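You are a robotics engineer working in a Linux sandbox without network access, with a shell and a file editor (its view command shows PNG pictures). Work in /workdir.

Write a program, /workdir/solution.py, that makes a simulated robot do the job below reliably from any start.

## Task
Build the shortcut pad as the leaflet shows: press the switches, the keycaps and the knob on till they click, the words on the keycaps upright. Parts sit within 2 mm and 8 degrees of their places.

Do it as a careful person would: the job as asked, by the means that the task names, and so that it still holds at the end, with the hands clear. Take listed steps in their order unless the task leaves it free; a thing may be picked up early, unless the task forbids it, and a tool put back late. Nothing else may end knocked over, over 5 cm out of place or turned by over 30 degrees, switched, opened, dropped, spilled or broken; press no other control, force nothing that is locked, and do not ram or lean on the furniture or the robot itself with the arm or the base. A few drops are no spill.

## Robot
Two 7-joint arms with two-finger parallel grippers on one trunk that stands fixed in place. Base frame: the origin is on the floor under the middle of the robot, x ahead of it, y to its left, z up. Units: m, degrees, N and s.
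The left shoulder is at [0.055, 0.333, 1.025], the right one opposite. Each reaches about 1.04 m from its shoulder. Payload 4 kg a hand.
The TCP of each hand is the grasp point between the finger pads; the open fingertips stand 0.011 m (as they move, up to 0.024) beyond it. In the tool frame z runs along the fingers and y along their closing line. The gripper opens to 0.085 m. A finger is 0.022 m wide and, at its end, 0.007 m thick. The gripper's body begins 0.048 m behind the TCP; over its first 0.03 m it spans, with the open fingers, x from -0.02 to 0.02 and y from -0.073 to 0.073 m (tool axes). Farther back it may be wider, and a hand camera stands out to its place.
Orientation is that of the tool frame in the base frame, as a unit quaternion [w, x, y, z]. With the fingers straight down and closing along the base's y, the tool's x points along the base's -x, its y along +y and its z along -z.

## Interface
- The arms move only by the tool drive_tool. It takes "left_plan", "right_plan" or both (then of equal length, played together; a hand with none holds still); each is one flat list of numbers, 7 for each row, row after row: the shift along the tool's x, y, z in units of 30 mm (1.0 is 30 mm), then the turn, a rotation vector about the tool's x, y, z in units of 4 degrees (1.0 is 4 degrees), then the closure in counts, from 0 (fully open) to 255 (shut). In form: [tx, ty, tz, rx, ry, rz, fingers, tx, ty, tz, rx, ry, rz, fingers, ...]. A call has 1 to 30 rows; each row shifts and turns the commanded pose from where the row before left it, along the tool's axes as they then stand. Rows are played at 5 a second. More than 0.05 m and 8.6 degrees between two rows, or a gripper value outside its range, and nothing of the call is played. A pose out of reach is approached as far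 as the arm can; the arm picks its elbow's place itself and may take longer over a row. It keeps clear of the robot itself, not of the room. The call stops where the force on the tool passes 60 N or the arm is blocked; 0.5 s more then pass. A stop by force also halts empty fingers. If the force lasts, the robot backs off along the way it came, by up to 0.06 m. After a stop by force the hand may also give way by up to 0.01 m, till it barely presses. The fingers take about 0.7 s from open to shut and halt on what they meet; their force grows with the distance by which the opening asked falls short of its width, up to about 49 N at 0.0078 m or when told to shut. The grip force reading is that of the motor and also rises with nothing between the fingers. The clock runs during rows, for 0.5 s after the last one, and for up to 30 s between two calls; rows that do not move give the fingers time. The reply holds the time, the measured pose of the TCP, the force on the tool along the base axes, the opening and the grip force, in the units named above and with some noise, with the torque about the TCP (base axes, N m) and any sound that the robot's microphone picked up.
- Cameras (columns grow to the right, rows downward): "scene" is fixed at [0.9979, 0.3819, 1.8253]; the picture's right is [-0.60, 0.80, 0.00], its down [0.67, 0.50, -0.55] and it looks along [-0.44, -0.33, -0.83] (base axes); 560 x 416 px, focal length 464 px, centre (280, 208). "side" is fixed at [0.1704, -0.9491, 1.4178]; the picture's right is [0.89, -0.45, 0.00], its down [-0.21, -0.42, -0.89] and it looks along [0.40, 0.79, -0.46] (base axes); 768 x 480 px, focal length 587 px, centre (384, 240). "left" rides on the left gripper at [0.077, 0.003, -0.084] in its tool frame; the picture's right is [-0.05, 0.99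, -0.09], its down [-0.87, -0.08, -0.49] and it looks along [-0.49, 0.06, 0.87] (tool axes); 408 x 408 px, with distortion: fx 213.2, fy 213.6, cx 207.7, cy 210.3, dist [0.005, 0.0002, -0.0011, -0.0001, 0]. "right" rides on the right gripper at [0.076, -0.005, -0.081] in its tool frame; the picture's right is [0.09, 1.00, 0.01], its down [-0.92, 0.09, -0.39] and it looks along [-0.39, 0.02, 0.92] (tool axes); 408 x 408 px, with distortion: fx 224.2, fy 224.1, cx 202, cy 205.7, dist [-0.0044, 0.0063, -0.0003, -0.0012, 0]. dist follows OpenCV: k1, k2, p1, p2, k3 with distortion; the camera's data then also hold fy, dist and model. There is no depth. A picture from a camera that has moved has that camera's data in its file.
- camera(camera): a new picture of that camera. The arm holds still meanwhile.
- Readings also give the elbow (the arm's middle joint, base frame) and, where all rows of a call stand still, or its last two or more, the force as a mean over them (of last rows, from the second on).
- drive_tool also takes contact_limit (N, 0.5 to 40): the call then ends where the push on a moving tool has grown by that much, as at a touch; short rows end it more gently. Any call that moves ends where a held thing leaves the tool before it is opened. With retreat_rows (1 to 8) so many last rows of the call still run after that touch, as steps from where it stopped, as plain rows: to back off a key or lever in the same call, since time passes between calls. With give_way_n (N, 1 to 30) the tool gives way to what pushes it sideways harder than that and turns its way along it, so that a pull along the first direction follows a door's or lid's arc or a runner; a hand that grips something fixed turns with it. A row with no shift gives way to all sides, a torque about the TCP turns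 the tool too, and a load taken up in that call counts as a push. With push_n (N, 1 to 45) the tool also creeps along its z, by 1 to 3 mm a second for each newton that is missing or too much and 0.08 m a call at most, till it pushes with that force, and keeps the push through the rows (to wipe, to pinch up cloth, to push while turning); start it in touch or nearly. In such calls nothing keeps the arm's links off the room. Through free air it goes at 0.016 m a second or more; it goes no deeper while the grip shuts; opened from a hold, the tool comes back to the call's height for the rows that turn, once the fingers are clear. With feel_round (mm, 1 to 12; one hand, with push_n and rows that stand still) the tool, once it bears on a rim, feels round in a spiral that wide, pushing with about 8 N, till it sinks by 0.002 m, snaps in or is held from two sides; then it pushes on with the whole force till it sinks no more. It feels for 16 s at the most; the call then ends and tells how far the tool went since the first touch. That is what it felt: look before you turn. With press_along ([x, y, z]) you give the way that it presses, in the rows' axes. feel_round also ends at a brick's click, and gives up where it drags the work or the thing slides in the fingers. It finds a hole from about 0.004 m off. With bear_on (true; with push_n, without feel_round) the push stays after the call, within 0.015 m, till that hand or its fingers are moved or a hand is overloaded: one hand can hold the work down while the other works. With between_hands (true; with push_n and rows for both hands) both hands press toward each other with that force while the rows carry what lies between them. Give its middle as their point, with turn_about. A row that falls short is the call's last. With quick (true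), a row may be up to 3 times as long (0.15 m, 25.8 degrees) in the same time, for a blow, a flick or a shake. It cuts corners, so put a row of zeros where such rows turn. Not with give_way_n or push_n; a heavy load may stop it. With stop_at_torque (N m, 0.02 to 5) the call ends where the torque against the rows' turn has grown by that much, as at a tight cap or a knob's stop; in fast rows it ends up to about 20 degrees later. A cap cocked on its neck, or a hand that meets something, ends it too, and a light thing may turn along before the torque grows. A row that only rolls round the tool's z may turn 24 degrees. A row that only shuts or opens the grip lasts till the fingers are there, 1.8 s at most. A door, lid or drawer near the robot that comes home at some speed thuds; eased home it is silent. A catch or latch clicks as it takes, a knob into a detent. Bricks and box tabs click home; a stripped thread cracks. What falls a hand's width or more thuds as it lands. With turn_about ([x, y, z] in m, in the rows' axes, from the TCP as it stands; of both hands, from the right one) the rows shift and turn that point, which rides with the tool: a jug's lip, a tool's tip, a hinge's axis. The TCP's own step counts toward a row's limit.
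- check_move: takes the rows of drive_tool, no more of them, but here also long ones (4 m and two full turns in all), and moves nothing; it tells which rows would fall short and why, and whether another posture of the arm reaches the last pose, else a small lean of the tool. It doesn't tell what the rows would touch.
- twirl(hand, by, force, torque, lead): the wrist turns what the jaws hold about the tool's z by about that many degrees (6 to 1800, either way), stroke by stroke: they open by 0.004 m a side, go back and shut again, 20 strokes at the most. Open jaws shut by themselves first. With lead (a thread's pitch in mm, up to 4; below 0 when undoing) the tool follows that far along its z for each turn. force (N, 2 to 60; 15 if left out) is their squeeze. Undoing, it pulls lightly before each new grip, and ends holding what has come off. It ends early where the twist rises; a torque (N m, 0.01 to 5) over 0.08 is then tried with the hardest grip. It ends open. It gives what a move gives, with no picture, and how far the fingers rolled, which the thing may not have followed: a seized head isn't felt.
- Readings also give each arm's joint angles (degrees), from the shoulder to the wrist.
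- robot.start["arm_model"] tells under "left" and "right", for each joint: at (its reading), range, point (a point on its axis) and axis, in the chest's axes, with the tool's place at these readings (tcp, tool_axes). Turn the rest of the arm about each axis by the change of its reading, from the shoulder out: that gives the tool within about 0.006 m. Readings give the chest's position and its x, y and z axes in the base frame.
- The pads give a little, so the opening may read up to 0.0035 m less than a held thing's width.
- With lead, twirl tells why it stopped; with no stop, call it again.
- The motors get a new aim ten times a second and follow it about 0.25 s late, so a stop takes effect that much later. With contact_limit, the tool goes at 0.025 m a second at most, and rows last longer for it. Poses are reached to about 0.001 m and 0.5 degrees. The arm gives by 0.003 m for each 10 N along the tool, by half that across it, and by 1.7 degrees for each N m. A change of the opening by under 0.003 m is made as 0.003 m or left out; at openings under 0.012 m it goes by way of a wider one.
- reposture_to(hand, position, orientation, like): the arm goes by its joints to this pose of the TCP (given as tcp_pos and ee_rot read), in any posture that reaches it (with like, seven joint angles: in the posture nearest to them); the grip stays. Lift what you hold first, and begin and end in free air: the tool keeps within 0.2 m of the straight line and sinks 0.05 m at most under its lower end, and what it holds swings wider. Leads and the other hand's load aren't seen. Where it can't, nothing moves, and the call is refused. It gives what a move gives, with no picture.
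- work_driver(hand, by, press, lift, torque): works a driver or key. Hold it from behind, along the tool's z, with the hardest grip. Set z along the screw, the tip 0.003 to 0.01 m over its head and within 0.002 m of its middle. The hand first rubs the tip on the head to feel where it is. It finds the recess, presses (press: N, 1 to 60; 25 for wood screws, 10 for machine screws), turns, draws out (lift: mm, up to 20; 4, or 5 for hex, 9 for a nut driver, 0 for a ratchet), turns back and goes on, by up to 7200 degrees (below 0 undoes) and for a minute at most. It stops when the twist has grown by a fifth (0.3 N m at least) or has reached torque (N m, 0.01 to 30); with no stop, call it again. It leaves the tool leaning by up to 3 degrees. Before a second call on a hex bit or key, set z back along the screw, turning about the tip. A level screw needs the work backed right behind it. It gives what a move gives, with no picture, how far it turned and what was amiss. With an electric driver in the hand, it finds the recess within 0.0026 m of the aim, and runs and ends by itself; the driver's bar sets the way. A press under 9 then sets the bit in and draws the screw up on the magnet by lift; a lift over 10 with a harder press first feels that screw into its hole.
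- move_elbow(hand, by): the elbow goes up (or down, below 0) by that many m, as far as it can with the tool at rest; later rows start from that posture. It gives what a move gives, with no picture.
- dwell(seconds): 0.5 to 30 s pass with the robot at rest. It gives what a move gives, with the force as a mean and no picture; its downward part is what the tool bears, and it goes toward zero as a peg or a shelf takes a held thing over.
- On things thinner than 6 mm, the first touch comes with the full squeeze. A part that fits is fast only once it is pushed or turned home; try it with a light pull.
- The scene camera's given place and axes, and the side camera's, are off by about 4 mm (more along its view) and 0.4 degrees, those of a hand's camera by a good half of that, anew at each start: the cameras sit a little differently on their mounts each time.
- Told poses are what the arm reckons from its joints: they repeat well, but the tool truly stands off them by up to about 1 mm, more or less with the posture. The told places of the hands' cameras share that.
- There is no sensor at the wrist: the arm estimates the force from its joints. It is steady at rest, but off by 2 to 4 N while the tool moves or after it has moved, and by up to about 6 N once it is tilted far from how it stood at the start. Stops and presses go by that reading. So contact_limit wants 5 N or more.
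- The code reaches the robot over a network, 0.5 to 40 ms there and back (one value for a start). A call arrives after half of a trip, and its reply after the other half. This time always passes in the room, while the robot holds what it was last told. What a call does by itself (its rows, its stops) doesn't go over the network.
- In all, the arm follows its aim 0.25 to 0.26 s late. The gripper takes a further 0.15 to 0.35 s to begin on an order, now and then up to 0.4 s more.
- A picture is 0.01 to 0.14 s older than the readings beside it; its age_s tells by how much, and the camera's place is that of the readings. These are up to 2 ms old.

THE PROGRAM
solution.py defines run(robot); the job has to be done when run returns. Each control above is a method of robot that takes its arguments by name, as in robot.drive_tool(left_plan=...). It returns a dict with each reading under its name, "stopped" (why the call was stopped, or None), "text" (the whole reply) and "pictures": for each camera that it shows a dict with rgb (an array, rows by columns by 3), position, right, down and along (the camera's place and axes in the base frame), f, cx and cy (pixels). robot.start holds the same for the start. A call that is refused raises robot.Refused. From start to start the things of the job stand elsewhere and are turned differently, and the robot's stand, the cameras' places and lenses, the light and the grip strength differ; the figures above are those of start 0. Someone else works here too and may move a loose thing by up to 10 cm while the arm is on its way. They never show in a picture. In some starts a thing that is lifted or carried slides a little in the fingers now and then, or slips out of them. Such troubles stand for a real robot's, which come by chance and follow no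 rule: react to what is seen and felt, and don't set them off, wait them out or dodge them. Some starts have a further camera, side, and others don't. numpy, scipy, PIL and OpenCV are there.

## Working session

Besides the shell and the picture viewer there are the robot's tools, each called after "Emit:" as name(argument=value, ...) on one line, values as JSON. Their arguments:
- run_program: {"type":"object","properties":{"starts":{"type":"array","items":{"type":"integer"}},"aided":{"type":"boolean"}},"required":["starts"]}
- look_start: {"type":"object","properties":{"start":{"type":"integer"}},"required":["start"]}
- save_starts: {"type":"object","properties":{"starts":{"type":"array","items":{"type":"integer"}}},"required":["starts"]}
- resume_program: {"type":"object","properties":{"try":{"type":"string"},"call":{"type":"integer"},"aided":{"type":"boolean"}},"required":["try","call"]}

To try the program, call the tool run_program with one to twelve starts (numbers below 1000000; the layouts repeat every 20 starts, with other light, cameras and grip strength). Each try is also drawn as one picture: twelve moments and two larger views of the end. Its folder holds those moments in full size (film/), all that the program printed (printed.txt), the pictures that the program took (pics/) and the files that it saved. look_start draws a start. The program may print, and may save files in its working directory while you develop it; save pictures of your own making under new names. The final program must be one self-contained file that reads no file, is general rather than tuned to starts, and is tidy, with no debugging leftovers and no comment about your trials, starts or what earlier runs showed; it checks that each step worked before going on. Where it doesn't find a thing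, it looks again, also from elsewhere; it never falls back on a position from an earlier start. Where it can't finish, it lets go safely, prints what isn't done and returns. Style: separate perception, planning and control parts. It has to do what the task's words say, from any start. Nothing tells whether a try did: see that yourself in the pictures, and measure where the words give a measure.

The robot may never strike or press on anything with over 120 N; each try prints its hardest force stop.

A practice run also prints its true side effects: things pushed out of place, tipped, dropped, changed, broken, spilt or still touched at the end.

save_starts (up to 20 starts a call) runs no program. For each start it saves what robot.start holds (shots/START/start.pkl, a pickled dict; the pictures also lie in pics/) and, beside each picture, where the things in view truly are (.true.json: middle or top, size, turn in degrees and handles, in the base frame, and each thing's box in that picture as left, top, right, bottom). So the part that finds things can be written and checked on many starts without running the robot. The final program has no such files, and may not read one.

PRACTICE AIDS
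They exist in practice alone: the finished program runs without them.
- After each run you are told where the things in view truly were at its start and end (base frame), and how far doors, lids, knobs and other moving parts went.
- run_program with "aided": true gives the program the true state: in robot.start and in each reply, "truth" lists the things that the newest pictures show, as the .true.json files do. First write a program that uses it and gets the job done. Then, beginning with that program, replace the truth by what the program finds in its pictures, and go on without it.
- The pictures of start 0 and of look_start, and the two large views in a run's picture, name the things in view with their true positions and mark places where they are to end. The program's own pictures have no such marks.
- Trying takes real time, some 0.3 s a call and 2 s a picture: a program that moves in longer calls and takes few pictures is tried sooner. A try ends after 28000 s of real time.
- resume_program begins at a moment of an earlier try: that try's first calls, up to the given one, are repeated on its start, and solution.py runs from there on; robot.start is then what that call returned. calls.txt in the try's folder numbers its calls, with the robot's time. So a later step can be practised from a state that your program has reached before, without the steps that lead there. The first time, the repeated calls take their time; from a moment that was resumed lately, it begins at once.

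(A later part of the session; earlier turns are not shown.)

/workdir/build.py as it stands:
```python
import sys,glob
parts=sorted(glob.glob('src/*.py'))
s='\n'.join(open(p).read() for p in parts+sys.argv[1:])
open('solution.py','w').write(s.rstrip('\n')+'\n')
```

```bash
cd /workdir && cat src/75_find.py src/80_build.py dbg.py
```

```text
# Where the camera looks for parts: ahead of and beside the case's first place, and turned outward.
NEAR_STATIONS = [(0.05, 0.08, 0), (0.10, 0.15, 0), (-0.05, 0.16, 0), (0.03, 0.13, 35), (0.12, 0.11, 45)]
FAR_STATIONS = [(0.13, 0.26, 15), (0.04, 0.26, 0), (-0.07, 0.26, 0)]
# Where it looks at a part that has got loose: toward the fingers from over it, and sideways.
RING = [(0, 0), (-0.06, 0), (-0.02, 0.075), (0.025, 0), (-0.02, -0.075)]


class Finder(Workplace):
    """Takes the cameras about to find the parts."""

    def __init__(self, robot):
        super().__init__(robot)
        self.overviews, self.places, self.leads = [], {}, []

    def facing(self, pos):
        """A frame at pos whose yaw keeps the fingers toward the robot and the middle of the bench."""
        return Pose(pos, heading(self.middle - [0.25, 0, 0] - pos))

    def sightings(self, view, kind, centre, span, step):
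        """The loose parts of a kind that a view shows, on the case or beside it."""
        found = []
        for floor, on_case in ((self.bench + TRAY_FLOOR, False), (self.case.pos[2], True)):
            if on_case and flat(centre - self.case.pos) > span / 2 + CASE_SIZE[0] / 2:
                continue
            spotted = spot_parts(view, kind, at_height(centre, floor + kind.shape.face), span, step)
            found += [each for each in spotted if self.on_case(each[1].pos) == on_case]
        return [(score, face) for score, face in found
                if all(flat(self.case.local(face.pos)[:2] - place) > 10 * MM for _, place in STEPS[:self.steps_done])]

    def list_places(self, kind):
        if kind not in self.places:
            self.places[kind] = agreed_places([self.sightings(view, kind, view.pos, 0.55, MM)
                                               for view in self.overviews])[:7]
        return self.places[kind]

    def survey(self, arm, kind, widely):
        """Takes new overviews of an arm's side of the bench, and learns where the leaflet stands."""
        self.use(arm)
        self.rise(self.cruise)
        arm.open_to(0.0)
        side = arm.reach.sense
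        stations = NEAR_STATIONS + FAR_STATIONS * bool(widely or arm.reach.wall)
        self.places = {}
        self.overviews = [self.look_at(self.middle + [ahead, side * beside, 0], 0.17, 180 - side * turn)
                          for ahead, beside, turn in stations]
        if arm.reach.wall is None and kind.shape is SWITCH and self.list_places(kind):
            outermost = max(self.places[kind], key=lambda pos: side * pos[1])
            wall = find_wall(self.overviews, arm.wood, Pose(at_height(outermost, self.bench), 90 * side))
            for each in self.arms:
                each.reach.wall = wall

    def floor_at(self, view, pos):
        """The height of what a part lies on: the plate, the bare bench or a tray."""
        if self.on_case(pos):
            return self.case.pos[2]
        bare = surrounding_tints(view, at_height(pos, self.bench))[0] > self.arm.wood - 0.18
        return self.bench + (0.0 if bare else TRAY_FLOOR)

    def inspect(self, kind, pos):
        """The pose of the foot of a part near pos, with the view from above it; None if there is none."""
        shape = kind.shape
        for _ in range(3):
            view = self.look_at(pos, 0.06, self.facing(pos).yaw)
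            for _, face in sorted(self.sightings(view, kind, pos, 0.15, 0.5 * MM),
                                  key=lambda each: flat(each[1].pos - pos) / 0.1 - each[0]):
                floor = self.floor_at(view, face.pos)
                ray = face.pos - view.pos
                face.pos = view.pos + ray * (floor + shape.face - view.pos[2]) / ray[2]
                face = identify(view, kind, face)
                if face:
                    break
            else:
                return None
            if flat(face.pos - pos) < 12 * MM:
                return face.moved(z=-shape.face), view
            pos = face.pos
        return None

    def find_part(self, kind):
        """Looks where the part was last, then where the overviews show it, then along the bench."""
        arms = self.arms if kind.shape is SWITCH else self.arms[::-1]
        for arm, widely in [(None, False)] + [(arm, widely) for widely in (False, True) for arm in arms]:
            if arm:
                self.survey(arm, kind, widely)
            while self.leads or self.list_places(kind):
                found = self.inspect(kind, (self.leads or self.places[kind]).pop(0))
                if found:
                    self.leads = [found[0].moved(z=kind.shape.face).pos]
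                    return found
        raise Missing(f"the {kind.name} is not to be found")

    def examine(self, kind, pos, above):
        """The best unlisted part that lies anyhow near pos: its score, its pose, and the view from above."""
        frame = self.facing(pos)
        views = [self.look_at(frame.world([*offset, 0]), above, frame.yaw) for offset in RING]
        for score, body in find_bodies(views, kind, pos, self.relief):
            if kind.shape is not SWITCH or all(flat(body.pos - other) > 6 * MM for other in self.places.get(kind, [])):
                return score, body, views[0]
        return 0.0, None, None

    def find_stray(self, kind, pos, least):
        """Seeks a part round the place where it got loose, however it lies; None if it is not there."""
        score, body, view = self.examine(kind, pos, 0.06)
        if score < least:
            score, body, view = max((self.examine(kind, pos + 0.09 * spin(yaw)[:, 0], 0.09) for yaw in QUARTERS),
                                    key=lambda found: found[0])
        if body and flat(body.pos - view.pos) > 0.025:
            score, body, view = self.examine(kind, body.pos, 0.06)
        return (body, view) if score > least else None

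    def lies_level(self, shape, body):
        """Whether a part stands upright on the plate, a tray or the bench."""
        foot = body.pos[2] - shape.face / 2
        if self.on_case(body.pos):
            return body.tilt < 15 and abs(foot - self.case.pos[2]) < 2.2 * MM
        return body.tilt < 15 and foot < self.bench + TRAY_FLOOR + 2.2 * MM

    def misfit(self, view, kind, place):
        """How far a part that a view shows in its seat is shifted and turned; None if it shows none."""
        seat = self.case.moved(*place, kind.shape.home + kind.shape.face)
        face = identify(view, kind, seat)
        return face and (flat(face.pos - seat.pos), 0.0 if kind.shape is KNOB else abs(wrap(face.yaw - seat.yaw)))

SLIDE = 5 * MM


class Builder(Finder):
    """Does the leaflet's steps."""

    def __init__(self, robot):
        super().__init__(robot)
        self.stray, self.drops, self.missed = None, [], []

    def pick(self, carry, around, leeway):
        """Grips a part, at most leeway too high; else draws it away from what keeps the fingers up."""
        arm, grasp = self.arm, carry.grasp
        corner = low_corner(carry.width, grasp.pitch)
        self.rise(self.cruise)
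        arm.open_to(carry.width + 2 * FINGER_GAP)
        self.travel(grasp.at(self.cruise))
        if arm.follow([grasp.shifted(0.5 * MM * UP)], contact_limit=TOUCH):
            arm.settle(corner, grasp.world(corner), (1.2, 1.2, min(1.2, leeway / MM / 2)))
        arm.open_to(0.0)
        if abs(arm.opening - carry.width) < 2.5 * MM and arm.where(corner)[2] < grasp.world(corner)[2] + leeway:
            arm.held = replace(carry, foot=(grasp.world(carry.foot) - arm.pos) @ arm.axes * [1, 0, 1])
            return
        self.missed.append(grasp)
        if arm.opening > 3 * MM:
            arm.follow([arm.aim.shifted(10 * MM * around.way_out())], contact_limit=TOUCH)
        self.let_go()
        raise Trouble("the fingers got no good grip")

    def let_go(self):
        self.stray = self.arm.tips
        self.arm.open_to(self.arm.opening + 4 * MM)
        self.rise(self.cruise)

    def put_back(self):
        arm = self.arm
        self.travel(arm.held.grasp.at(self.cruise))
        arm.follow([arm.held.grasp.shifted(3 * MM * UP)], contact_limit=TOUCH)
        arm.press(TOUCH)
        self.let_go()

    def approach(self, place, height):
        """Brings the held part's foot to a height over a place on the plate, following the case if it has moved."""
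        arm, load = self.arm, self.arm.held
        for just_measured in (False, True):
            if just_measured:
                self.measure_case(load.turn, [load.pitch])
            goal = self.case.world([*place, height])
            hand = arm.reach.unwound(Hand(goal, self.case.yaw + load.turn, load.pitch).bringing(load.foot, goal))
            if arm.reach.spare(hand) < 4 * MM or arm.reach.intrusion(hand):
                raise Trouble("the case has gone out of reach")
            self.travel(hand.at(self.cruise))
            arm.follow([hand], contact_limit=TOUCH)
            if arm.pos[2] < hand.pos[2] + 2 * MM and (just_measured or case_stands(arm.look(), self.last_fit())):
                return
        raise Trouble("something is in the way on the plate")

    def shelve(self):
        """Sets the held part down on the shelf."""
        self.approach(SHELF, 7 * MM)
        self.arm.press(TOUCH)
        self.let_go()

    def insert(self, shape, place):
        """Feels the held part into its seat and presses it home; False if it does not go in."""
        arm, load, snaps = self.arm, self.arm.held, self.arm.snaps

        def height():
            return arm.where(load.foot)[2] - self.case.pos[2]

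        def entered():
            return arm.snaps > snaps or height() < (shape.perched + shape.entered) / 2

        self.approach(place, shape.perched + 4 * MM)
        arm.settle(load.foot, self.case.world([*place, 0]), (0.3, 0.3, np.inf))
        arm.press(TOUCH)
        if not shape.home - 2 * MM < height() < shape.perched + SLIDE:
            return False
        found = entered() or arm.feel_round() or entered()
        if arm.snaps == snaps and not (found and shape.home - 2 * MM < height() < shape.entered + SLIDE):
            return False
        self.press_till_click(snaps)
        foot = arm.where(load.foot)
        self.let_go()
        return arm.snaps > snaps or self.press_home(shape, foot)

    def press_till_click(self, snaps):
        for force in (20, 32, 45):
            if self.arm.snaps == snaps:
                self.arm.press(force)

    def press_home(self, shape, pos):
        """Presses a part that has entered its seat with the fingertips; False if it does not get home."""
        arm, snaps, base = self.arm, self.arm.snaps, self.case.pos[2] + shape.height
        tips = self.touch(at_height(pos, base + shape.entered))
        if shape.home - 2 * MM < arm.where(tips)[2] - base < (shape.perched + shape.entered) / 2:
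            self.press_till_click(snaps)
        return arm.snaps > snaps or -1.5 * MM < arm.where(tips)[2] - base - shape.home < 0.4 * MM

    def hold_by(self, options, around, leeway):
        """Takes a part by the best of some carries; False if the other arm has to look at it first."""
        carry = best_carry(options, self.arm.reach, around, self.relief, self.missed)
        if carry.reach is not self.arm.reach:
            self.use(next(arm for arm in self.arms if arm.reach is carry.reach))
            return False
        self.pick(carry, around, leeway)
        return True

    def rescue(self, kind, place, body, view):
        """Presses a stray part home if it has fallen into its seat, else takes it to the shelf; True if it is home."""
        shape = kind.shape
        if body.tilt < 15 and flat(self.case.local(body.pos)[:2] - place) < 3 * MM:
            misfit = self.misfit(view, kind, place)
            if (not misfit or misfit[1] < 20) and self.press_home(shape, body.pos):
                return True
        foot = Pose(at_height(body.pos, body.world(body_points(shape))[:, 2].min()),
                    heading(min(body.axes.T, key=lambda axis: abs(axis[2]))))
        options = righting_carries([arm.reach for arm in self.arms], shape, body, self.case)
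        if self.hold_by(options, Surroundings(view, shape, foot), 3 * MM):
            self.shelve()
        return False

    def advance(self, kind, place, sure):
        """Carries a part once, toward its seat or into it; True if it is home."""
        shape, found = kind.shape, None
        self.use(self.arm)
        if self.arm.held:
            self.put_back()
        if self.stray is not None:
            self.measure_case()
            lying = self.find_stray(kind, self.stray, sure)
            self.stray = lying and lying[0].pos
            found = lying and self.lies_level(shape, lying[0]) and self.inspect(kind, self.stray)
            if lying and not found:
                return self.rescue(kind, place, *lying)
        foot, view = found or self.find_part(kind)
        options = upright_carries([arm.reach for arm in self.arms], kind, foot, self.case, place)
        if not self.hold_by(options, Surroundings(view, shape, foot), shape.side - shape.grip - 1.2 * MM):
            return False
        self.leads = []
        if self.arm.held.to_seat:
            return self.insert(shape, place)
        self.shelve()
        return False

    def fit(self, kind, place):
        """Does one step; if the part is not to be found, looks again and less strictly where parts were dropped."""
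        sure = 0.77
        for _ in range(14):
            try:
                if self.advance(kind, place, sure):
                    self.steps_done += 1
                    self.stray, self.leads, self.missed = None, [], []
                    return
            except Missing:
                if not self.drops:
                    raise
                self.stray, sure = self.drops.pop(), 0.68
            except Trouble as trouble:
                print(f"{kind.name}: {trouble}")
                if isinstance(trouble, Slip):
                    self.stray = self.arm.tips
                    self.drops.append(self.stray)
        raise Trouble(f"the {kind.name} could not be fitted")

    def check(self, kind, place):
        """Measures the case anew and looks at a part in its seat; False if it is not seen to sit right."""
        for turn in (-90, 90):
            misfit = self.misfit(self.measure_case(turn), kind, place)
            if misfit and misfit[0] < 2 * MM and misfit[1] < 8:
                return True
        return False

    def withdraw(self):
        if self.arm:
            if self.arm.held:
                self.put_back()
            self.park(self.arm)


def run(robot):
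    builder = Builder(robot)
    try:
        builder.discover_case()
        for kind, place in STEPS:
            builder.fit(kind, place)
            if not builder.check(kind, place):
                print(f"The {kind.name} went home, but the pictures do not confirm how it sits.")
    except (Trouble, robot.Refused) as trouble:
        print(f"Stopped: {trouble}. Not fitted: {', '.join(kind.name for kind, _ in STEPS[builder.steps_done:])}.")
    try:
        builder.withdraw()
    except (Trouble, robot.Refused) as trouble:
        print(f"The hand could not be withdrawn: {trouble}.")


import pickle,os,traceback,time,sys
_N=[0]; B=[None]; TAG={}
def _look(self,tag=None):
    reply=self.robot.camera(camera=self.side); f=sys._getframe(1)
    while f.f_code.co_name in('look_at','look_at_case','<listcomp>'): f=f.f_back
    pic=dict(reply['pictures'][self.side]); pic['position']=np.array(pic['position'])-self.level*UP
    pic['rgb']=cv2.imencode('.png',pic['rgb'])[1]; b=B[0]
    pickle.dump(dict(tag=tag or f.f_code.co_name,pic=pic,axes=self.axes,mount=self.mount.copy(),pos=self.pos,side=self.side,opening=self.opening,holding=bool(self.held),foot=self.held and self.held.foot,wood=self.wood,balance=self.balance,truth=reply.get('truth'),done=b.steps_done,case=b.case and (b.case.pos,b.case.yaw),time=self.reply['time'],**TAG),open('shot%03d.pkl'%_N[0],'wb')); _N[0]+=1
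    return self.view(reply['pictures'][self.side])
Arm.look=_look
def _wrap(cls,name,before=None,after=None):
    f=getattr(cls,name) if cls else globals()[name]
    def g(*a,**k):
        if before: before(*a,**k)
        r=f(*a,**k)
        if after: after(r,*a,**k)
        return r
    setattr(cls,name,g) if cls else globals().__setitem__(name,g)
_d=Arm.drive
def _drive(self,rows,**o):
    try: return _d(self,rows,**o)
    finally:
        base=('time','left_','right_','chest','head pan','left joints','right joints','stops so')
        l=[l.split('; the commanded')[0].replace('tool went since the first touch','went').replace('the force on the tool changed by as much as was asked','contact').replace('it sank and bears again, or is held from two sides','sank')[:170] for l in self.reply['text'].split('\n') if not l.startswith(base)]
        if 'push_n' in o:
            p=B[0].case.local(self.where(self.held.foot if self.held else np.array([0,0,fingertip(0)])))/MM-[*np.array(TAG.get('place',(0,0)))/MM,0]
            print('     press',o['push_n'],'F%g'%o['feel_round'] if 'feel_round' in o else '',p.round(1).tolist(),*l)
        elif l: print('     >> t%.0f'%self.reply['time'],*l)
        j=self.reply[self.side+'_joint angles']
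        if abs(j[6])>174 or self.reply[self.side+'_elbow'][2]<1.1: print('     !! joints',j,self.reply[self.side+'_elbow'])
Arm.drive=_drive
_wrap(Builder,'__init__',lambda s,r:B.__setitem__(0,s))
_wrap(None,'fit_case',after=lambda f,v,s,**k:(len(v)>1 or f.support[0]<0.88) and print('  fit_case #%d'%(_N[0]-1),np.round(f.vector(),1).tolist(),f.support.round(2)))
_wrap(Trouble,'__init__',lambda s,*a:print('  TROUBLE #%d t%.0f'%(_N[0]-1,max(x.reply['time'] for x in B[0].arms)),*a))
_wrap(Builder,'fit',lambda s,k,p:(TAG.update(kind=k.name,place=p),print('STEP',k.name,'#%d t%.0f'%(_N[0],max(x.reply['time'] for x in s.arms)))))
_wrap(None,'best_carry',after=lambda c,o,u,a,r,m:print('   plan','LR'[c.reach.sense<0],'pitch',c.grasp.pitch,'turn',round(c.turn),'seat' if c.to_seat else 'SHELF',*['end %.0f'%c.pitch]*(c.pitch!=c.grasp.pitch),'floor %.1f'%((a.foot.pos[2]-B[0].bench)/MM),'cost %.1f+%.1f'%(c.cost,hindrance(c,a,r,m))))
_wrap(Builder,'examine',after=lambda r,s,k,p,a:print('   EXAM #%d %.2f'%(_N[0]-1,r[0]),r[1] and ((s.case.local(r[1].pos)/MM).round().astype(int).tolist(),round(r[1].tilt))))
_wrap(None,'case_stands',after=lambda r,*a:r or print('   ALERT case moved? #%d'%(_N[0]-1)))
_wrap(Builder,'misfit',after=lambda r,*a:(r and r[0]<1.2*MM and r[1]<4) or print('   ALERT misfit #%d'%(_N[0]-1),r and np.round([r[0]/MM,r[1]],1)))
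_wrap(None,'find_wall',after=lambda w,v,wood,st:print('   wall',w and (round(w.yaw),round(float(w.local(st.pos)[0]),3))))
_wrap(Builder,'survey',lambda s,a,k,w:print('   survey',a.side,w))
_wrap(Builder,'inspect',after=lambda r,s,k,p:r or print('   nothing at',p.round(3),'#%d'%(_N[0]-1)))
_wrap(Builder,'pick',after=lambda r,s,*a:print('     held',(s.arm.held.foot/MM).round(1)[[0,2]],s.arm.opening))
_run=run
def run(robot):
    t=time.time()
    try: _run(robot)
    except Exception: print(traceback.format_exc())
    print('END pics',_N[0],'real %.0f'%(time.time()-t),'\n'*3000)
```

```bash
cd /workdir && cat src/30_view.py src/35_case.py
```

```text
# ---------------------------------------------------------------------------------- perception

class View:
    """A picture from a hand's camera, with what of it the gripper leaves free."""

    def __init__(self, picture, tcp, hand_axes, opening, holding, mount):
        self.rgb = picture["rgb"].astype(np.float32)
        self.told_axes = np.array([picture["right"], picture["down"], picture["along"]], float).T
        self.told_pos = np.array(picture["position"], float)
        self.hand_axes = hand_axes
        self.focal = np.array([picture["f"], picture.get("fy", picture["f"])], float)
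        self.centre = np.array([picture["cx"], picture["cy"]], float) - 0.5
        self.dist = np.array(picture.get("dist", np.zeros(5)), float)
        self._mount(mount)
        free = np.zeros(self.rgb.shape[:2], np.uint8)
        free[1:-1, 1:-1] = 1
        for solid in gripper_solids(opening, holding):
            corners = self.project(solid @ hand_axes.T + tcp)
            cv2.fillConvexPoly(free, cv2.convexHull(corners.round().astype(np.int32)), 0)
        self.room = cv2.distanceTransform(free, cv2.DIST_L2, 3)

    def _mount(self, mount):
        self.pos = self.told_pos + self.hand_axes @ mount[:3] * MM
        self.axes = self.told_axes @ Rotation.from_rotvec(mount[3:], degrees=True).as_matrix()

    def remounted(self, mount):
        """The same picture, its camera off its told place by mount (mm, then degrees)."""
        view = copy.copy(self)
        view._mount(mount)
        return view

    def project(self, points):
        p = (np.asarray(points, float) - self.pos) @ self.axes
        depth = np.maximum(p[..., 2], 1e-3)
        x, y = np.clip(p[..., 0] / depth, -3, 3), np.clip(p[..., 1] / depth, -3, 3)
        k1, k2, p1, p2, k3 = self.dist
        r2 = np.minimum(x * x + y * y, 2.5)
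        gain = 1 + r2 * (k1 + r2 * (k2 + r2 * k3))
        u = x * gain + 2 * p1 * x * y + p2 * (r2 + 2 * x * x)
        v = y * gain + p1 * (r2 + 2 * y * y) + 2 * p2 * x * y
        return np.stack([u, v], -1) * self.focal + self.centre

    def shows(self, pixels, margin=1):
        """Whether pixels lie that far inside the picture and clear of the gripper."""
        return self.sample(pixels, self.room) > margin

    def sample(self, pixels, image=None):
        image = self.rgb if image is None else image
        grid = pixels.reshape(len(pixels), -1, 2).astype(np.float32)
        values = cv2.remap(image, grid[..., 0], grid[..., 1], cv2.INTER_CUBIC,
                           borderMode=cv2.BORDER_REPLICATE)
        return values.reshape(pixels.shape[:-1] + image.shape[2:])


class Plan:
    """A level plane of a view as seen from above; columns run along the frame's x, rows along y."""

    def __init__(self, view, frame, size, step):
        self.step = step
        self.x, self.y = grid(size, step)
        self.points = frame.world(np.stack([self.x, self.y, np.zeros_like(self.x)], -1))
        pixels = view.project(self.points)
        self.rgb, self.seen = np.maximum(view.sample(pixels), 0), view.shows(pixels)

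    def mean(self, values, kernel, least=0.5):
        """Mean of the seen values under a kernel at every point; what is too little seen fades."""
        kernel = (kernel / kernel.sum()).astype(np.float32)
        total, seen = (cv2.filter2D(v.astype(np.float32), -1, kernel, borderType=cv2.BORDER_CONSTANT)
                       for v in (values * self.seen, self.seen))
        return total / np.maximum(seen, least)

    def peaks(self, score, least, apart):
        """Indices of the highest places of a score, best first."""
        top = (score == maximum_filter(score, int(apart / self.step) | 1)) & (score > least)
        return sorted(zip(*np.nonzero(top)), key=lambda index: -score[index])


def grid(size, step):
    """Coordinates of an odd number of samples each way, centred on zero."""
    nx, ny = (int(side / step / 2) for side in size)
    return np.meshgrid(np.arange(-nx, nx + 1) * step, np.arange(-ny, ny + 1) * step)


def gripper_solids(opening, holding):
    """Corners of convex solids round the fingers, their links and the palm, in the tool frame."""
    def solid(*sections):
        return np.array([[sign * half, y, z] for half, ys, z in sections
                         for y in ys for sign in (1, -1)])

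    pad, tip = opening / 2, fingertip(opening)
    solids = [solid((0.022, (-0.075, 0.075), -0.047), (0.035, (-0.075, 0.075), -0.07))]
    for side in ([1, 1, 1], [1, -1, 1]):
        solids.append(side * solid((0.011, (pad, pad + 0.008), tip),
                                   (0.011, (pad, pad + 0.016), tip - 0.039)))
        solids.append(side * solid((0.016, (pad, pad + 0.025), tip - 0.038),
                                   (0.02, (pad / 2, 0.075), -0.06)))
    if holding:
        solids.append(solid((pad, (-pad, pad), 0.032), (pad, (-pad, pad), 0.012)))
    return solids


def tints(rgb):
    """Warmth (red over blue) and greenness (green over the mean of the two), as logarithms."""
    red, green, blue = np.moveaxis(np.log(rgb + 10.0), -1, 0)
    return red - blue, green - (red + blue) / 2


def outline(length, width, spacing, inset):
    """Points round a rectangle and the outward normal at each."""
    points, normals = [], []
    for nx, ny in ((1, 0), (-1, 0), (0, 1), (0, -1)):
        half = (width if nx else length) / 2 - inset
        for t in np.linspace(-half, half, int(2 * half / spacing) + 1):
            points.append([nx * length / 2 + t * abs(ny), ny * width / 2 + t * abs(nx), 0.0])
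            normals.append([nx, ny, 0.0])
    return np.array(points), np.array(normals)


def seek_edges(view, points, normals, reach, image=None, along=2):
    """The strongest edge within reach pixels across each of some level model edges.

    Gives its pixel, the direction across it and its strength, which is 0 where there is none."""
    pixels = view.project(points)
    tangent = view.project(points + np.cross(normals, UP) * MM) - pixels
    tangent /= np.linalg.norm(tangent, axis=1, keepdims=True) + 1e-9
    across = tangent[:, ::-1] * [1, -1]
    steps = np.arange(-reach - 2, reach + 2.01, 0.25)
    probes = (pixels[:, None, None] + steps[None, :, None, None] * across[:, None, None]
              + np.arange(-along, along + 1)[None, None, :, None] * tangent[:, None, None])
    profile = view.sample(probes, image).mean(2).reshape(len(points), len(steps), -1)
    slope = 4 * np.linalg.norm(gaussian_filter1d(profile, 2.5, axis=1, order=1), axis=2)
    peak = slope[:, 8:-8].argmax(1) + 8
    before, best, after = (slope[np.arange(len(peak)), peak + k] for k in (-1, 0, 1))
    offset = steps[peak] + 0.125 * (before - after) / np.minimum(before - 2 * best + after, -1e-6)
    real = (best >= before) & (best >= after)
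    return pixels + np.where(real, offset, 0)[:, None] * across, across, best * real

def bench_tone(plan):
    """Warmth, greenness and brightness of the bench's wood: the warmer part of what is bright."""
    warmth, greenness = tints(plan.rgb)
    level = plan.rgb.mean(2)
    if plan.seen.sum() < 300:
        return None
    wood = plan.seen & (level >= np.percentile(level[plan.seen], 60))
    wood &= warmth >= np.percentile(warmth[wood], 60)
    return [float(np.median(values[wood])) for values in (warmth, greenness, level)]


def guess_case(view, centre, span):
    """Scored guesses at the case's plate round centre: dark, untinted rectangles on the bench."""
    plan = Plan(view, Pose(centre), span, 2.5 * MM)
    tone = bench_tone(plan)
    if tone is None:
        return []
    cooler = tone[0] - tints(plan.rgb)[0]
    dark = ramp(plan.rgb.mean(2) / tone[2], 0.8, 0.5)
    plate = ramp(cooler, 0.2, 0.35) * ramp(cooler - tone[0], 0.7, 0.45) * (0.4 + 0.6 * dark)
    offsets = np.stack(grid((0.23, 0.23), plan.step), -1)
    yaws, scores = np.arange(-180, 0, 4), []
    for yaw in yaws:
        beyond = (abs(offsets @ spin(yaw)[:2, :2]) - CASE_SIZE / 2).max(-1) / MM
        inside = plan.mean(plate, (beyond < -2) * (0.3 + (beyond > -12)), 0.7)
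        scores.append(inside + plan.mean(1 - plate, (beyond > 2) & (beyond < 14), 0.7) - 1)
    score, yaw = np.max(scores, 0), yaws[np.argmax(scores, 0)]
    return [(score[i], Pose(plan.points[i], float(yaw[i]))) for i in plan.peaks(score, 0.25, 0.08)[:3]]


@dataclass
class CaseFit:
    """The plate's pose and scale, the camera's mount, and the share of outline met in each view."""
    pose: Pose
    scale: float
    mount: np.ndarray
    support: np.ndarray = None

    def vector(self):
        return np.r_[self.pose.pos / MM, self.pose.yaw, 100 * self.scale, self.mount]

    @staticmethod
    def of(vector):
        return CaseFit(Pose(vector[:3] * MM, vector[3]), vector[4] / 100, vector[5:].copy())


class CaseOutline:
    """The plate's outline in one view, sought in a colour mix that is blind to the plate's sheen."""
    MODEL, NORMALS = outline(*CASE_SIZE, 4 * MM, 3 * MM)

    def __init__(self, view, pose):
        red, _, blue = np.median(Plan(view, pose, 0.9 * CASE_SIZE, 3 * MM).rgb, (0, 1)) + 1
        self.view = view
        self.image = view.rgb[..., 0] - view.rgb[..., 2] * np.float32(np.clip(red / blue, 0.7, 1.2))

    def seek(self, fit, reach):
        view = self.view.remounted(fit.mount)
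        points, outward = fit.pose.world(self.MODEL * fit.scale), self.NORMALS @ spin(fit.pose.yaw).T
        self.edges, self.across, strength = seek_edges(view, points, outward, reach, self.image)
        against_bench = ((view.pos - points) * outward).sum(1) < 0
        self.sought = against_bench & view.shows(view.project(points), reach + 3)
        self.found = self.sought & (strength > 2.5)

    def misses(self, fit):
        pixels = self.view.remounted(fit.mount).project(fit.pose.world(self.MODEL * fit.scale))
        return ((pixels - self.edges) * self.across).sum(1)

    def support(self, fit):
        met = self.found & (abs(self.misses(fit)) < 1.0)
        both_ways = (abs(self.NORMALS[met, :2]).sum(0) >= 8).all()
        return both_ways * met.sum() / max(self.sought.sum(), 1)


def fit_case(views, start, shift=50.0, height=0.0, scale=0.0, mount=0.0):
    """Fits the plate's outline to views; the arguments tell how freely each quantity may change."""
    doubt = np.r_[shift, shift, height, shift, scale, [mount] * 3, [mount / 8] * 3]
    free = doubt > 0
    outlines = [CaseOutline(view, start.pose) for view in views]

    def changed(change):
        vector = start.vector()
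        vector[free] += change
        return CaseFit.of(vector)

    def residuals(change):
        fit = changed(change)
        return np.concatenate([each.misses(fit)[each.found] for each in outlines]
                              + [0.2 * change / doubt[free]] * 25)

    change = np.zeros(free.sum())
    for reach in (12, 7, 4, 3):
        for each in outlines:
            each.seek(changed(change), reach)
        change = least_squares(residuals, change, loss="cauchy", f_scale=reach / 6).x
    fit = changed(change)
    fit.support = np.array([each.support(fit) for each in outlines])
    return fit


def keys_to_the_left(views, case):
    """The case's pose, turned so that its sockets lie to the left and its shaft to the right."""
    def busyness(pose):
        spreads = []
        for place in SOCKETS[::3]:
            plans = [Plan(view, pose.moved(*place), (22 * MM, 22 * MM), MM) for view in views]
            spreads.append(np.median([np.log(plan.rgb + 10).std((0, 1)).sum()
                                      for plan in plans if plan.seen.all()] or [0.0]))
        return min(spreads)
    return max((case, Pose(case.pos, wrap(case.yaw + 180))), key=busyness)


def case_stands(view, fit):
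    """Whether what a view shows of the plate's outline is still where a fit has it."""
    edges = CaseOutline(view, fit.pose)
    edges.seek(fit, 7)
    return (edges.found & (abs(edges.misses(fit)) < 2.5)).sum() > max(0.6 * edges.sought.sum(), 4)


def white_balance(views, case):
    """Gains for red, green and blue that give the plate its own, slightly cool grey."""
    plans = [Plan(view, case, 0.9 * CASE_SIZE, 2 * MM) for view in views]
    warmth, greenness = np.median(tints(np.concatenate([plan.rgb[plan.seen] for plan in plans])), 1)
    return np.exp([-(warmth + 0.05) / 2, -greenness, (warmth + 0.05) / 2])


def find_case(view, last, **doubts):
    """The case in one view, sought round its last fit; None if it is not there."""
    for _, guess in guess_case(view, last.pose.pos, (0.5, 0.5)):
        fit = fit_case([view], CaseFit(guess, last.scale, last.mount), **doubts)
        if fit.support[0] > 0.85:
            fit.pose.yaw = last.pose.yaw + wrap(fit.pose.yaw - last.pose.yaw, 180)
            return fit
    return None
```

```bash
cd /workdir && cat src/40_parts.py src/45_stray.py; cat lg.py dev.py; python3 build.py dbg.py
```

```text
def face_outline(shape, spacing):
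    """Points round a part's top face and their outward normals."""
    if shape is not KNOB:
        return outline(shape.width, shape.width, spacing, 2.5 * MM)
    angles = np.arange(0, 2 * np.pi, 2 * spacing / shape.width)
    normals = np.stack([np.cos(angles), np.sin(angles), 0 * angles], 1)
    return normals * shape.width / 2, normals


def outline_likeness(plan, shape):
    """How well each point of a plan is ringed by the outline of a top face, and at what yaw."""
    by_y, by_x = np.gradient(cv2.GaussianBlur(np.log(plan.rgb + 20), (0, 0), 0.7 * MM / plan.step),
                             plan.step / MM, axis=(0, 1))
    slopes = np.array([np.linalg.norm(by_x * float(np.cos(angle)) + by_y * float(np.sin(angle)), axis=2)
                       for angle in np.radians(np.arange(0, 180, 10))])
    edges = np.tanh(np.maximum(slopes - 1.5 * np.roll(slopes, 9, 0) - 0.005, 0) / 0.035)
    points, normals = face_outline(shape, 2.5 * MM)
    yaws, scores = np.arange(0, 1 if shape is KNOB else 90, 10), []
    for yaw in yaws:
        offsets = np.round(points @ spin(yaw).T / plan.step).astype(int)
        met = [np.roll(edges[round((heading(normal) + yaw) / 10) % 18], -offset[1::-1], (0, 1))
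               for offset, normal in zip(offsets, normals)]
        sides = [side.mean(0) for side in np.array_split(np.array(met), 4)]
        scores.append(np.sqrt(np.mean(sides, 0) * np.min(sides, 0)))
    return np.max(scores, 0), yaws[np.argmax(scores, 0)]


def colour_likeness(plan, kind):
    """How much the colours round each point of a plan are those of a part."""
    radius = np.hypot(*grid((0.046, 0.046), plan.step)) / MM
    face, around = radius < 0.42 * kind.shape.width / MM, (radius > 17) & (radius < 22)
    hue, saturation, _ = cv2.split(cv2.cvtColor(plan.rgb + 5, cv2.COLOR_RGB2HSV))
    pale = ramp(saturation, 0.55, 0.3)
    if kind.shape is SWITCH:
        redness, housing = np.log((plan.rgb[..., 0] + 10) / (plan.rgb[..., 1] + 10)), face & (radius > 4.7)
        stem = plan.mean(redness, radius < 2.6) - plan.mean(redness, housing)
        return ramp(stem, 0.1, 0.4) * ramp(plan.mean(pale, housing), 0.2, 0.7)
    if kind.hue is not None:
        alike = ramp(abs(wrap(hue - kind.hue)), 38, 16) * ramp(saturation, 0.12, 0.26)
        stands_out = plan.mean(alike * saturation, face) - plan.mean(alike * saturation, around)
        return ramp(plan.mean(alike, face), 0.2, 0.7) * ramp(stands_out, 0.02, 0.12)
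    untinted = plan.mean(ramp(saturation, 0.4, 0.2), face)
    whiteness = np.log(plan.rgb.min(2) + 10)
    lighter = plan.mean(whiteness, face) - plan.mean(whiteness, around, 0.1)
    return untinted * (ramp(lighter, -0.8, -0.3) if kind.shape is KNOB else ramp(lighter, 0.0, 0.15))


def spot_parts(view, kind, centre, span, step=MM):
    """Scored poses of top faces of one kind in the level plane round centre, best first."""
    plan = Plan(view, Pose(centre), (span, span), step)
    ringed, yaw = outline_likeness(plan, kind.shape)
    score = cv2.GaussianBlur(ringed * colour_likeness(plan, kind) * plan.seen, (0, 0), 0.6 * MM / step)
    return [(score[i], Pose(plan.points[i], float(yaw[i]))) for i in plan.peaks(score, 0.35, 0.025)]


def agreed_places(sightings):
    """The places at which several views, each with its list of sightings, show a part; best first."""
    voted, places = [], []
    for _, face in itertools.chain(*sightings):
        votes = sorted(max([score for score, other in seen if flat(other.pos - face.pos) < 5 * MM] + [0])
                       for seen in sightings)
        voted.append((sum(votes[-3:]) * (votes[-2] > 0), face.pos))
    for votes, pos in sorted(voted, key=lambda each: -each[0]):
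        if votes and all(flat(pos - other) > 12 * MM for other in places):
            places.append(pos)
    return places


def fit_face(view, shape, face):
    """Fits a top face's outline to a view; gives its pose and the share of the outline that is met."""
    model, normals = face_outline(shape, MM)
    doubt = np.array([5.0, 5.0, 10.0, 0.3])

    def pose(change):
        return face.moved(*change[:2] * MM, yaw=change[2])

    def rim(change):
        return pose(change).world(model + normals * change[3] * MM)

    def misses(change):
        return ((view.project(rim(change)) - edges) * across).sum(1)[found]

    change = np.zeros(4)
    for reach in (5, 3, 2):
        points, outward = rim(change), normals @ spin(pose(change).yaw).T
        edges, across, strength = seek_edges(view, points, outward, reach, along=1)
        no_wall = ((view.pos - points) * outward).sum(1) < 0.03
        found = no_wall & (strength > 3) & view.shows(edges, 2)
        change = least_squares(lambda c: np.r_[misses(c), 0.2 * c / doubt], change,
                               loss="cauchy", f_scale=reach / 5).x
    return pose(change), (abs(change[3]) < 1.0) * (abs(misses(change)) < 1.0).sum() / no_wall.sum()


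def word_picture(word, plan):
    """A word as it is printed across a keycap, drawn on a plan's grid."""
    letters = []
    for letter in word:
        canvas = cv2.putText(np.zeros((140, 140), np.uint8), letter, (20, 115),
                             cv2.FONT_HERSHEY_SIMPLEX, 4, 255, 18)
        left, top, width, height = cv2.boundingRect(canvas)
        gap = 0 if letter in "AVYT" else 6
        letters.append(cv2.resize(canvas[top:top + height, left - gap:left + width + gap], (width + 2 * gap, 100)))
    strip = np.hstack(letters).astype(np.float32)
    columns = (plan.x / (14.5 * MM) + 0.5) * strip.shape[1]
    rows = (0.5 - plan.y / (14.5 * MM / len(word))) * strip.shape[0]
    drawn = cv2.remap(strip, columns.astype(np.float32), rows.astype(np.float32), cv2.INTER_LINEAR)
    return cv2.GaussianBlur(drawn, (0, 0), 0.35 * MM / plan.step)


def word_matches(view, kind, face):
    """How well a keycap's word matches at each of the four quarter turns from the face's yaw."""
    def strokes(image):
        return image - cv2.GaussianBlur(image, (0, 0), 5)

    plan = Plan(view, face, (17.6 * MM, 17.6 * MM), 0.2 * MM)
    ink = strokes(plan.rgb.mean(2)) * (-1 if kind.word in ("UNDO", "PLAY") else 1)
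    word = strokes(word_picture(kind.word, plan))[32:-32, 5:-5]
    return np.array([cv2.matchTemplate(np.rot90(ink, turns).copy(), word, cv2.TM_CCOEFF_NORMED).max()
                     for turns in range(4)])



def identify(view, kind, face):
    """The exact pose of a top face, turned so that its word is upright; None if it is something else."""
    face, support = fit_face(view, kind.shape, face)
    if not kind.word:
        return face if support > 0.6 else None
    matches = word_matches(view, kind, face)
    return face.moved(yaw=QUARTERS[matches.argmax()]) if matches.max() > 0.6 else None


def surrounding_tints(view, pos):
    """Warmth and greenness of the ground round a place."""
    plan = Plan(view, Pose(pos), (0.05, 0.05), MM)
    ring = abs(np.hypot(plan.x, plan.y) - 19 * MM) < 4 * MM
    return [np.median(tint[ring]) for tint in tints(plan.rgb)]


class Surroundings:
    """How far each point round a part lies from whatever is not plain ground, such as a tray's rim."""

    def __init__(self, view, shape, foot):
        self.foot = foot
        self.plan = plan = Plan(view, foot.moved(z=RIM_HEIGHT), (0.1, 0.1), 0.5 * MM)
        (warmth, greenness), ground = tints(plan.rgb), surrounding_tints(view, foot.pos)
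        lit = plan.rgb.max(2) > 0.65 * np.median(plan.rgb.max(2))
        tinted = np.hypot(warmth - ground[0], greenness - ground[1]) > 0.28
        other = plan.seen & (lit & tinted | (warmth > max(ground[0], 0) + 0.2))
        camera = foot.local(view.pos)
        for x, y in ((0, 0), camera[:2] * RIM_HEIGHT / camera[2]):
            other &= np.maximum(abs(plan.x - x), abs(plan.y - y)) > shape.width / 2 + 2 * MM
        other = cv2.morphologyEx(other.astype(np.uint8), cv2.MORPH_OPEN, np.ones((7, 7), np.uint8))
        self.distance = np.minimum(cv2.distanceTransform(1 - other, cv2.DIST_L2, 5), 100) * plan.step

    def room(self, points):
        middle = len(self.distance) // 2
        column, row = np.clip(np.round(self.foot.local(points)[:, :2] / self.plan.step), -middle, middle).T.astype(int)
        return self.distance[row + middle, column + middle] - RIM_WIDTH

    def way_out(self):
        """The level direction in which there is most room."""
        ways = np.array([spin(yaw)[:, 0] for yaw in range(0, 360, 20)])
        return ways[self.room(self.foot.pos + 10 * MM * ways).argmax()]


def find_wall(views, wood, start):
    """The straight edge of a pale stand that lies ahead of the frame start; its x points into it."""
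    x, _ = grid((0.05, 0.09), 2 * MM)
    edges = []
    for view, yaw in itertools.product(views, np.arange(-39, 40, 3)):
        plan = Plan(view, start.moved(yaw=yaw).moved(0.1), (0.2, 0.3), 2 * MM)
        cooler = wood - tints(plan.rgb)[0]
        stand = ramp(cooler, 0.1, 0.25) * ramp(cooler - wood, 0.5, 0.3)
        bench = ramp(abs(cooler), 0.25, 0.1)
        score = plan.mean(stand, (x > 0) * (1 + 3 * (x < 5 * MM)), 1) * plan.mean(bench, (x < 0) & (x > -7 * MM), 1)
        edges += [(score[i], Pose(plan.points[i], start.yaw + yaw)) for i in plan.peaks(score, 0.4, 0.1)[:1]]
    return max(edges, key=lambda edge: edge[0], default=(0, None))[1]


def colour_match(rgb, kind, upward):
    """How well colours suit places on a part that face its top (1) or its foot (-1) that much."""
    hue, saturation, level = cv2.split(cv2.cvtColor(rgb + (5 if kind.hue else 30), cv2.COLOR_RGB2HSV))
    if kind.hue:
        return ramp(abs(wrap(hue - kind.hue)), 38, 16) * ramp(saturation, 0.12, 0.26)
    pale = ramp(saturation, 0.4, 0.2)
    if kind.shape is SWITCH:
        return pale * (1 - np.clip(2.5 * upward * (1 - 2 * ramp(level, 90, 160)), 0, 1))
    return pale if kind.shape is KNOB else pale * ramp(level, 90, 160)


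def body_edges(shape):
    """Halves of the edges that span a part's body, one for each direction."""
    count = 6 if shape is KNOB else 2
    half = shape.width / 2 * np.tan(np.pi / 2 / count)
    return np.array([half * spin(180 * k / count)[:, 0] for k in range(count)] + [shape.face / 2 * UP])


def body_points(shape):
    """Points on the two end faces of a part's body."""
    rim = face_outline(shape, 7 * MM)[0] if shape is KNOB else outline(shape.width, shape.width, 7 * MM, 0)[0]
    return np.concatenate([np.r_[0.95 * rim, [0 * UP]] + way * shape.face / 2 * UP for way in (-1, 1)])


def silhouette_likeness(views, kind, middles, turns, slack, faint=0.1):
    """For each pose of a part, how well its silhouettes divide its own colours from others in the views."""
    edges = body_edges(kind.shape) @ turns.transpose(0, 2, 1)
    angles = np.radians(np.arange(0, 360, 15))[:, None]
    total, count = 0.0, 0.0
    for view in views:
        rays = unit(middles - view.pos)[:, None]
        right = unit(np.cross(view.axes[:, 1], rays))
        spokes = right * np.cos(angles) + np.cross(rays, right) * np.sin(angles)
        normals = np.cross(rays, edges).transpose(0, 2, 1)
        radii = (abs(edges @ normals).sum(1, keepdims=True) / (abs(spokes @ normals) + 1e-9)).min(2, keepdims=True)
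        pixels = [view.project(middles[:, None] + spokes * out) for out in (0.7 * radii, radii - slack, radii + slack)]
        own, inside, outside = (np.maximum(view.sample(each), 0) for each in pixels)
        step = np.log((inside + 20) / (outside + 20))
        contrast = np.tanh(np.linalg.norm(step - 0.7 * step.mean(2, keepdims=True), axis=2) / faint)
        seen = view.shows(pixels[2])
        met = colour_match(own, kind, (unit(spokes - rays) * turns[:, None, :, 2]).sum(2)) * contrast
        if kind.shape is SWITCH:
            stem = view.sample(view.project(middles + STEM * turns[:, :, 2]))
            met = 0.85 * met + 0.25 * ramp(np.log((stem[:, :1] + 20) / (stem[:, 1:2] + 20)), 0.3, 0.7)
        total, count = total + (met * seen).mean(1), count + seen.mean(1)
    return total / np.maximum(count, 2.5)


def fit_body(views, kind, middle, relief, tilts):
    """The best pose of a part near a place, with its score, by ever finer random trials from some tilts."""
    random, square = np.random.default_rng(0), not any(np.mod(tilts, 90))
    angles = np.c_[random.uniform(0, 360, 900), random.choice(tilts, 900), random.uniform(0, 90 * (not square), 900)]
    middles, turns = middle + random.normal(0, 2.5 * MM, (900, 3)), Rotation.from_euler("ZYZ", angles, degrees=True)
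    for slack in np.array([3, 2.5, 2, 1.6, 1.3, 1, 0.8, 0.6, 0.6, 0.6]) * MM:
        axes = turns.as_matrix()
        points = middles[:, None] + body_points(kind.shape) @ axes.transpose(0, 2, 1)
        lift = (points[..., 2] - relief.under(points, -1.5 * MM)).min(1)
        resting = ramp(lift, -15 * MM, -0.5 * MM) * ramp(lift, 40 * MM, 7 * MM)
        scores = resting * silhouette_likeness(views, kind, middles, axes, slack, max(0.1, 0.2 * MM / slack))
        parents = np.repeat(np.argsort(-scores)[:25], 8 if square else 20)
        best = scores.max() * (1.0 if square else 0.96), Body(middles[parents[0]], axes[parents[0]])
        changes = slack * random.uniform(0.05, 1.0, (len(parents), 1)) * random.normal(size=(len(parents), 6))
        changes[:, 3:5] *= not square
        middles = middles[parents] + changes[:, :3]
        turns = Rotation.from_rotvec(changes[:, 3:] / (6 * MM)) * turns[parents]
    return best


def hollowness(views, shape, body):
    """Above zero if the views show a hole in a body's upper end, below zero if they show none."""
    end, evidence = Body(body.world(shape.face / 2 * UP), body.axes), 0.0
    for view in views:
        plan = Plan(view, end, (15 * MM, 15 * MM), 0.5 * MM)
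        level = cv2.GaussianBlur(np.log(plan.rgb.max(2) + 10), (0, 0), 1.5)
        ring = np.min([np.roll(level, way, axis) for way in (-9, 9) for axis in (0, 1)], 0)
        depth = (ring - level)[np.hypot(plan.x, plan.y) < 2.5 * MM].max()
        facing = unit(view.pos - end.pos) @ body.axes[:, 2]
        evidence += plan.seen.all() * ramp(facing, 0.15, 1.0) * np.clip(depth - 0.3, -0.3, 0.3)
    return evidence


def find_bodies(views, kind, centre, relief):
    """Scored poses of parts of one kind that lie anyhow near centre, best first."""
    x, y = grid((0.22, 0.22), 4 * MM)
    spots = centre + np.stack([x, y, 0 * x], -1).reshape(-1, 3)
    spots[:, 2] = relief.under(spots) + kind.shape.face / 2
    middles = np.concatenate([spots + rise * MM * UP for rise in (1, 8, 16)])
    lies = Rotation.from_euler("ZY", [(0, 0), (0, 180)] + [(yaw, 90) for yaw in range(0, 360, 72)], degrees=True)
    scores = np.max([silhouette_likeness(views, kind, middles, lie[None], 4 * MM) for lie in lies.as_matrix()], 0)
    fits = []
    while len(fits) < 8 and scores.max() > 0.3:
        middle = middles[scores.argmax()]
        scores[flat(middles - middle) < 14 * MM] = 0
        _, body = max((fit_body(views, kind, middle, relief, np.arange(0, 181, step)) for step in (90, 10)),
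                      key=lambda fit: fit[0])
        if kind.shape is not SWITCH:
            body = min(body, Body(body.pos, body.axes * [1, -1, -1]), key=lambda each: hollowness(views, kind.shape, each))
        fits.append((silhouette_likeness(views, kind, body.pos[None], body.axes[None], MM)[0], body))
    return sorted(fits, key=lambda fit: -fit[0])
import sys,re,glob
# compact log: only steps that were not plain, or all with -a
for d in sorted(glob.glob('/workdir/runs/'+sys.argv[1])):
    t=[l.strip() for l in open(d+'/printed.txt') if l.strip()]; steps=[[]]
    for l in t:
        if l.startswith(('STEP','END')): steps.append([])
        steps[-1].append(l)
    plain=[]; odd=[]
    for s in steps:
        j=' '.join(s)
        if not s: continue
        pl=[l.split() for l in s if l.startswith('plan')]
        if s[0].startswith('STEP'): plain.append(''.join(p[1]+(p[3] if p[3]!='0' else '')+('>' if 'SHELF' in p else '') for p in pl)+'f'*len(re.findall(r' F\d',j)))
        if s[0].startswith('END'): plain.append(s[0])
        elif re.search('TROUBLE|nothing|Trace|!!|reach|thud|ALERT',j) or j.count('press 7')-j.count('SHELF')-j.count('] [')>1: odd.append(s)
    print('==',d[-12:],' '.join(plain)[:300])
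    n=int(sys.argv[2]) if len(sys.argv)>2 else 14
    for s in odd if n else []:
        s=[re.sub(r'stopped in row \d+ \(\w+ hand\): |the (left|right) went: \[.*?\]|heard: |pitch |press ','',l)[:130] for l in s if not re.match(r'[a-z ]+: ',l)]
        print('  ',' ; '.join(s[:n]).replace(', ',','),'...' if len(s)>n else '')
import glob,pickle,sys,json,time
exec(compile('\n'.join(open(p).read() for p in sorted(glob.glob('/workdir/src/*.py'))),'/workdir/solution.py','exec'))
from mont import mont
def V(s,mount=None): return View(dict(s['pic'],rgb=s['pic']['rgb']*s.get('balance',1)),s['pos'],s['axes'],s['opening'],s.get('holding',False),s['mount'] if mount is None else mount)
def bgr(im,g=0.8): return (255*(np.clip(im,0,255)/255)**g).astype(np.uint8)[...,::-1].copy()
def startviews(i):
    s=pickle.load(open(f'/workdir/shots/{i}/start.pkl','rb')); out={}; T={}
    for c,p in s['pictures'].items():
        hand=None
        if c in('left','right'):
            w,x,y,z=s[c+'_ee_rot']; hand=(np.array(s[c+'_tcp_pos']),Rotation.from_quat([x,y,z,w]).as_matrix(),s[c+'_opening'],False)
        if hand: out[c]=View(p,*hand,np.zeros(6))
        for t in json.load(open(f'/workdir/shots/{i}/pics/000_{c}.true.json'))['things']:
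            if 'centre' in t: T[(t['name'],tuple(t['centre']))]=t
    return out,list(T.values())
def masked(v):
    im=bgr(v.rgb,0.6); im[(v.room>0)&(v.room<1.2)]=(0,255,255); return im
def load(run,a=0,b=None):
    out=[]
    for f in sorted(glob.glob(f'/workdir/runs/{run}/shot[0-9]*.pkl'))[a:b]:
        s=pickle.load(open(f,'rb')); s['pic']['rgb']=cv2.imdecode(s['pic']['rgb'],1); s['file']=f; out.append(s)
    return out
K={k.name:k for k,_ in STEPS}
np.set_printoptions(precision=3,suppress=True,linewidth=200,legacy='1.25')
```

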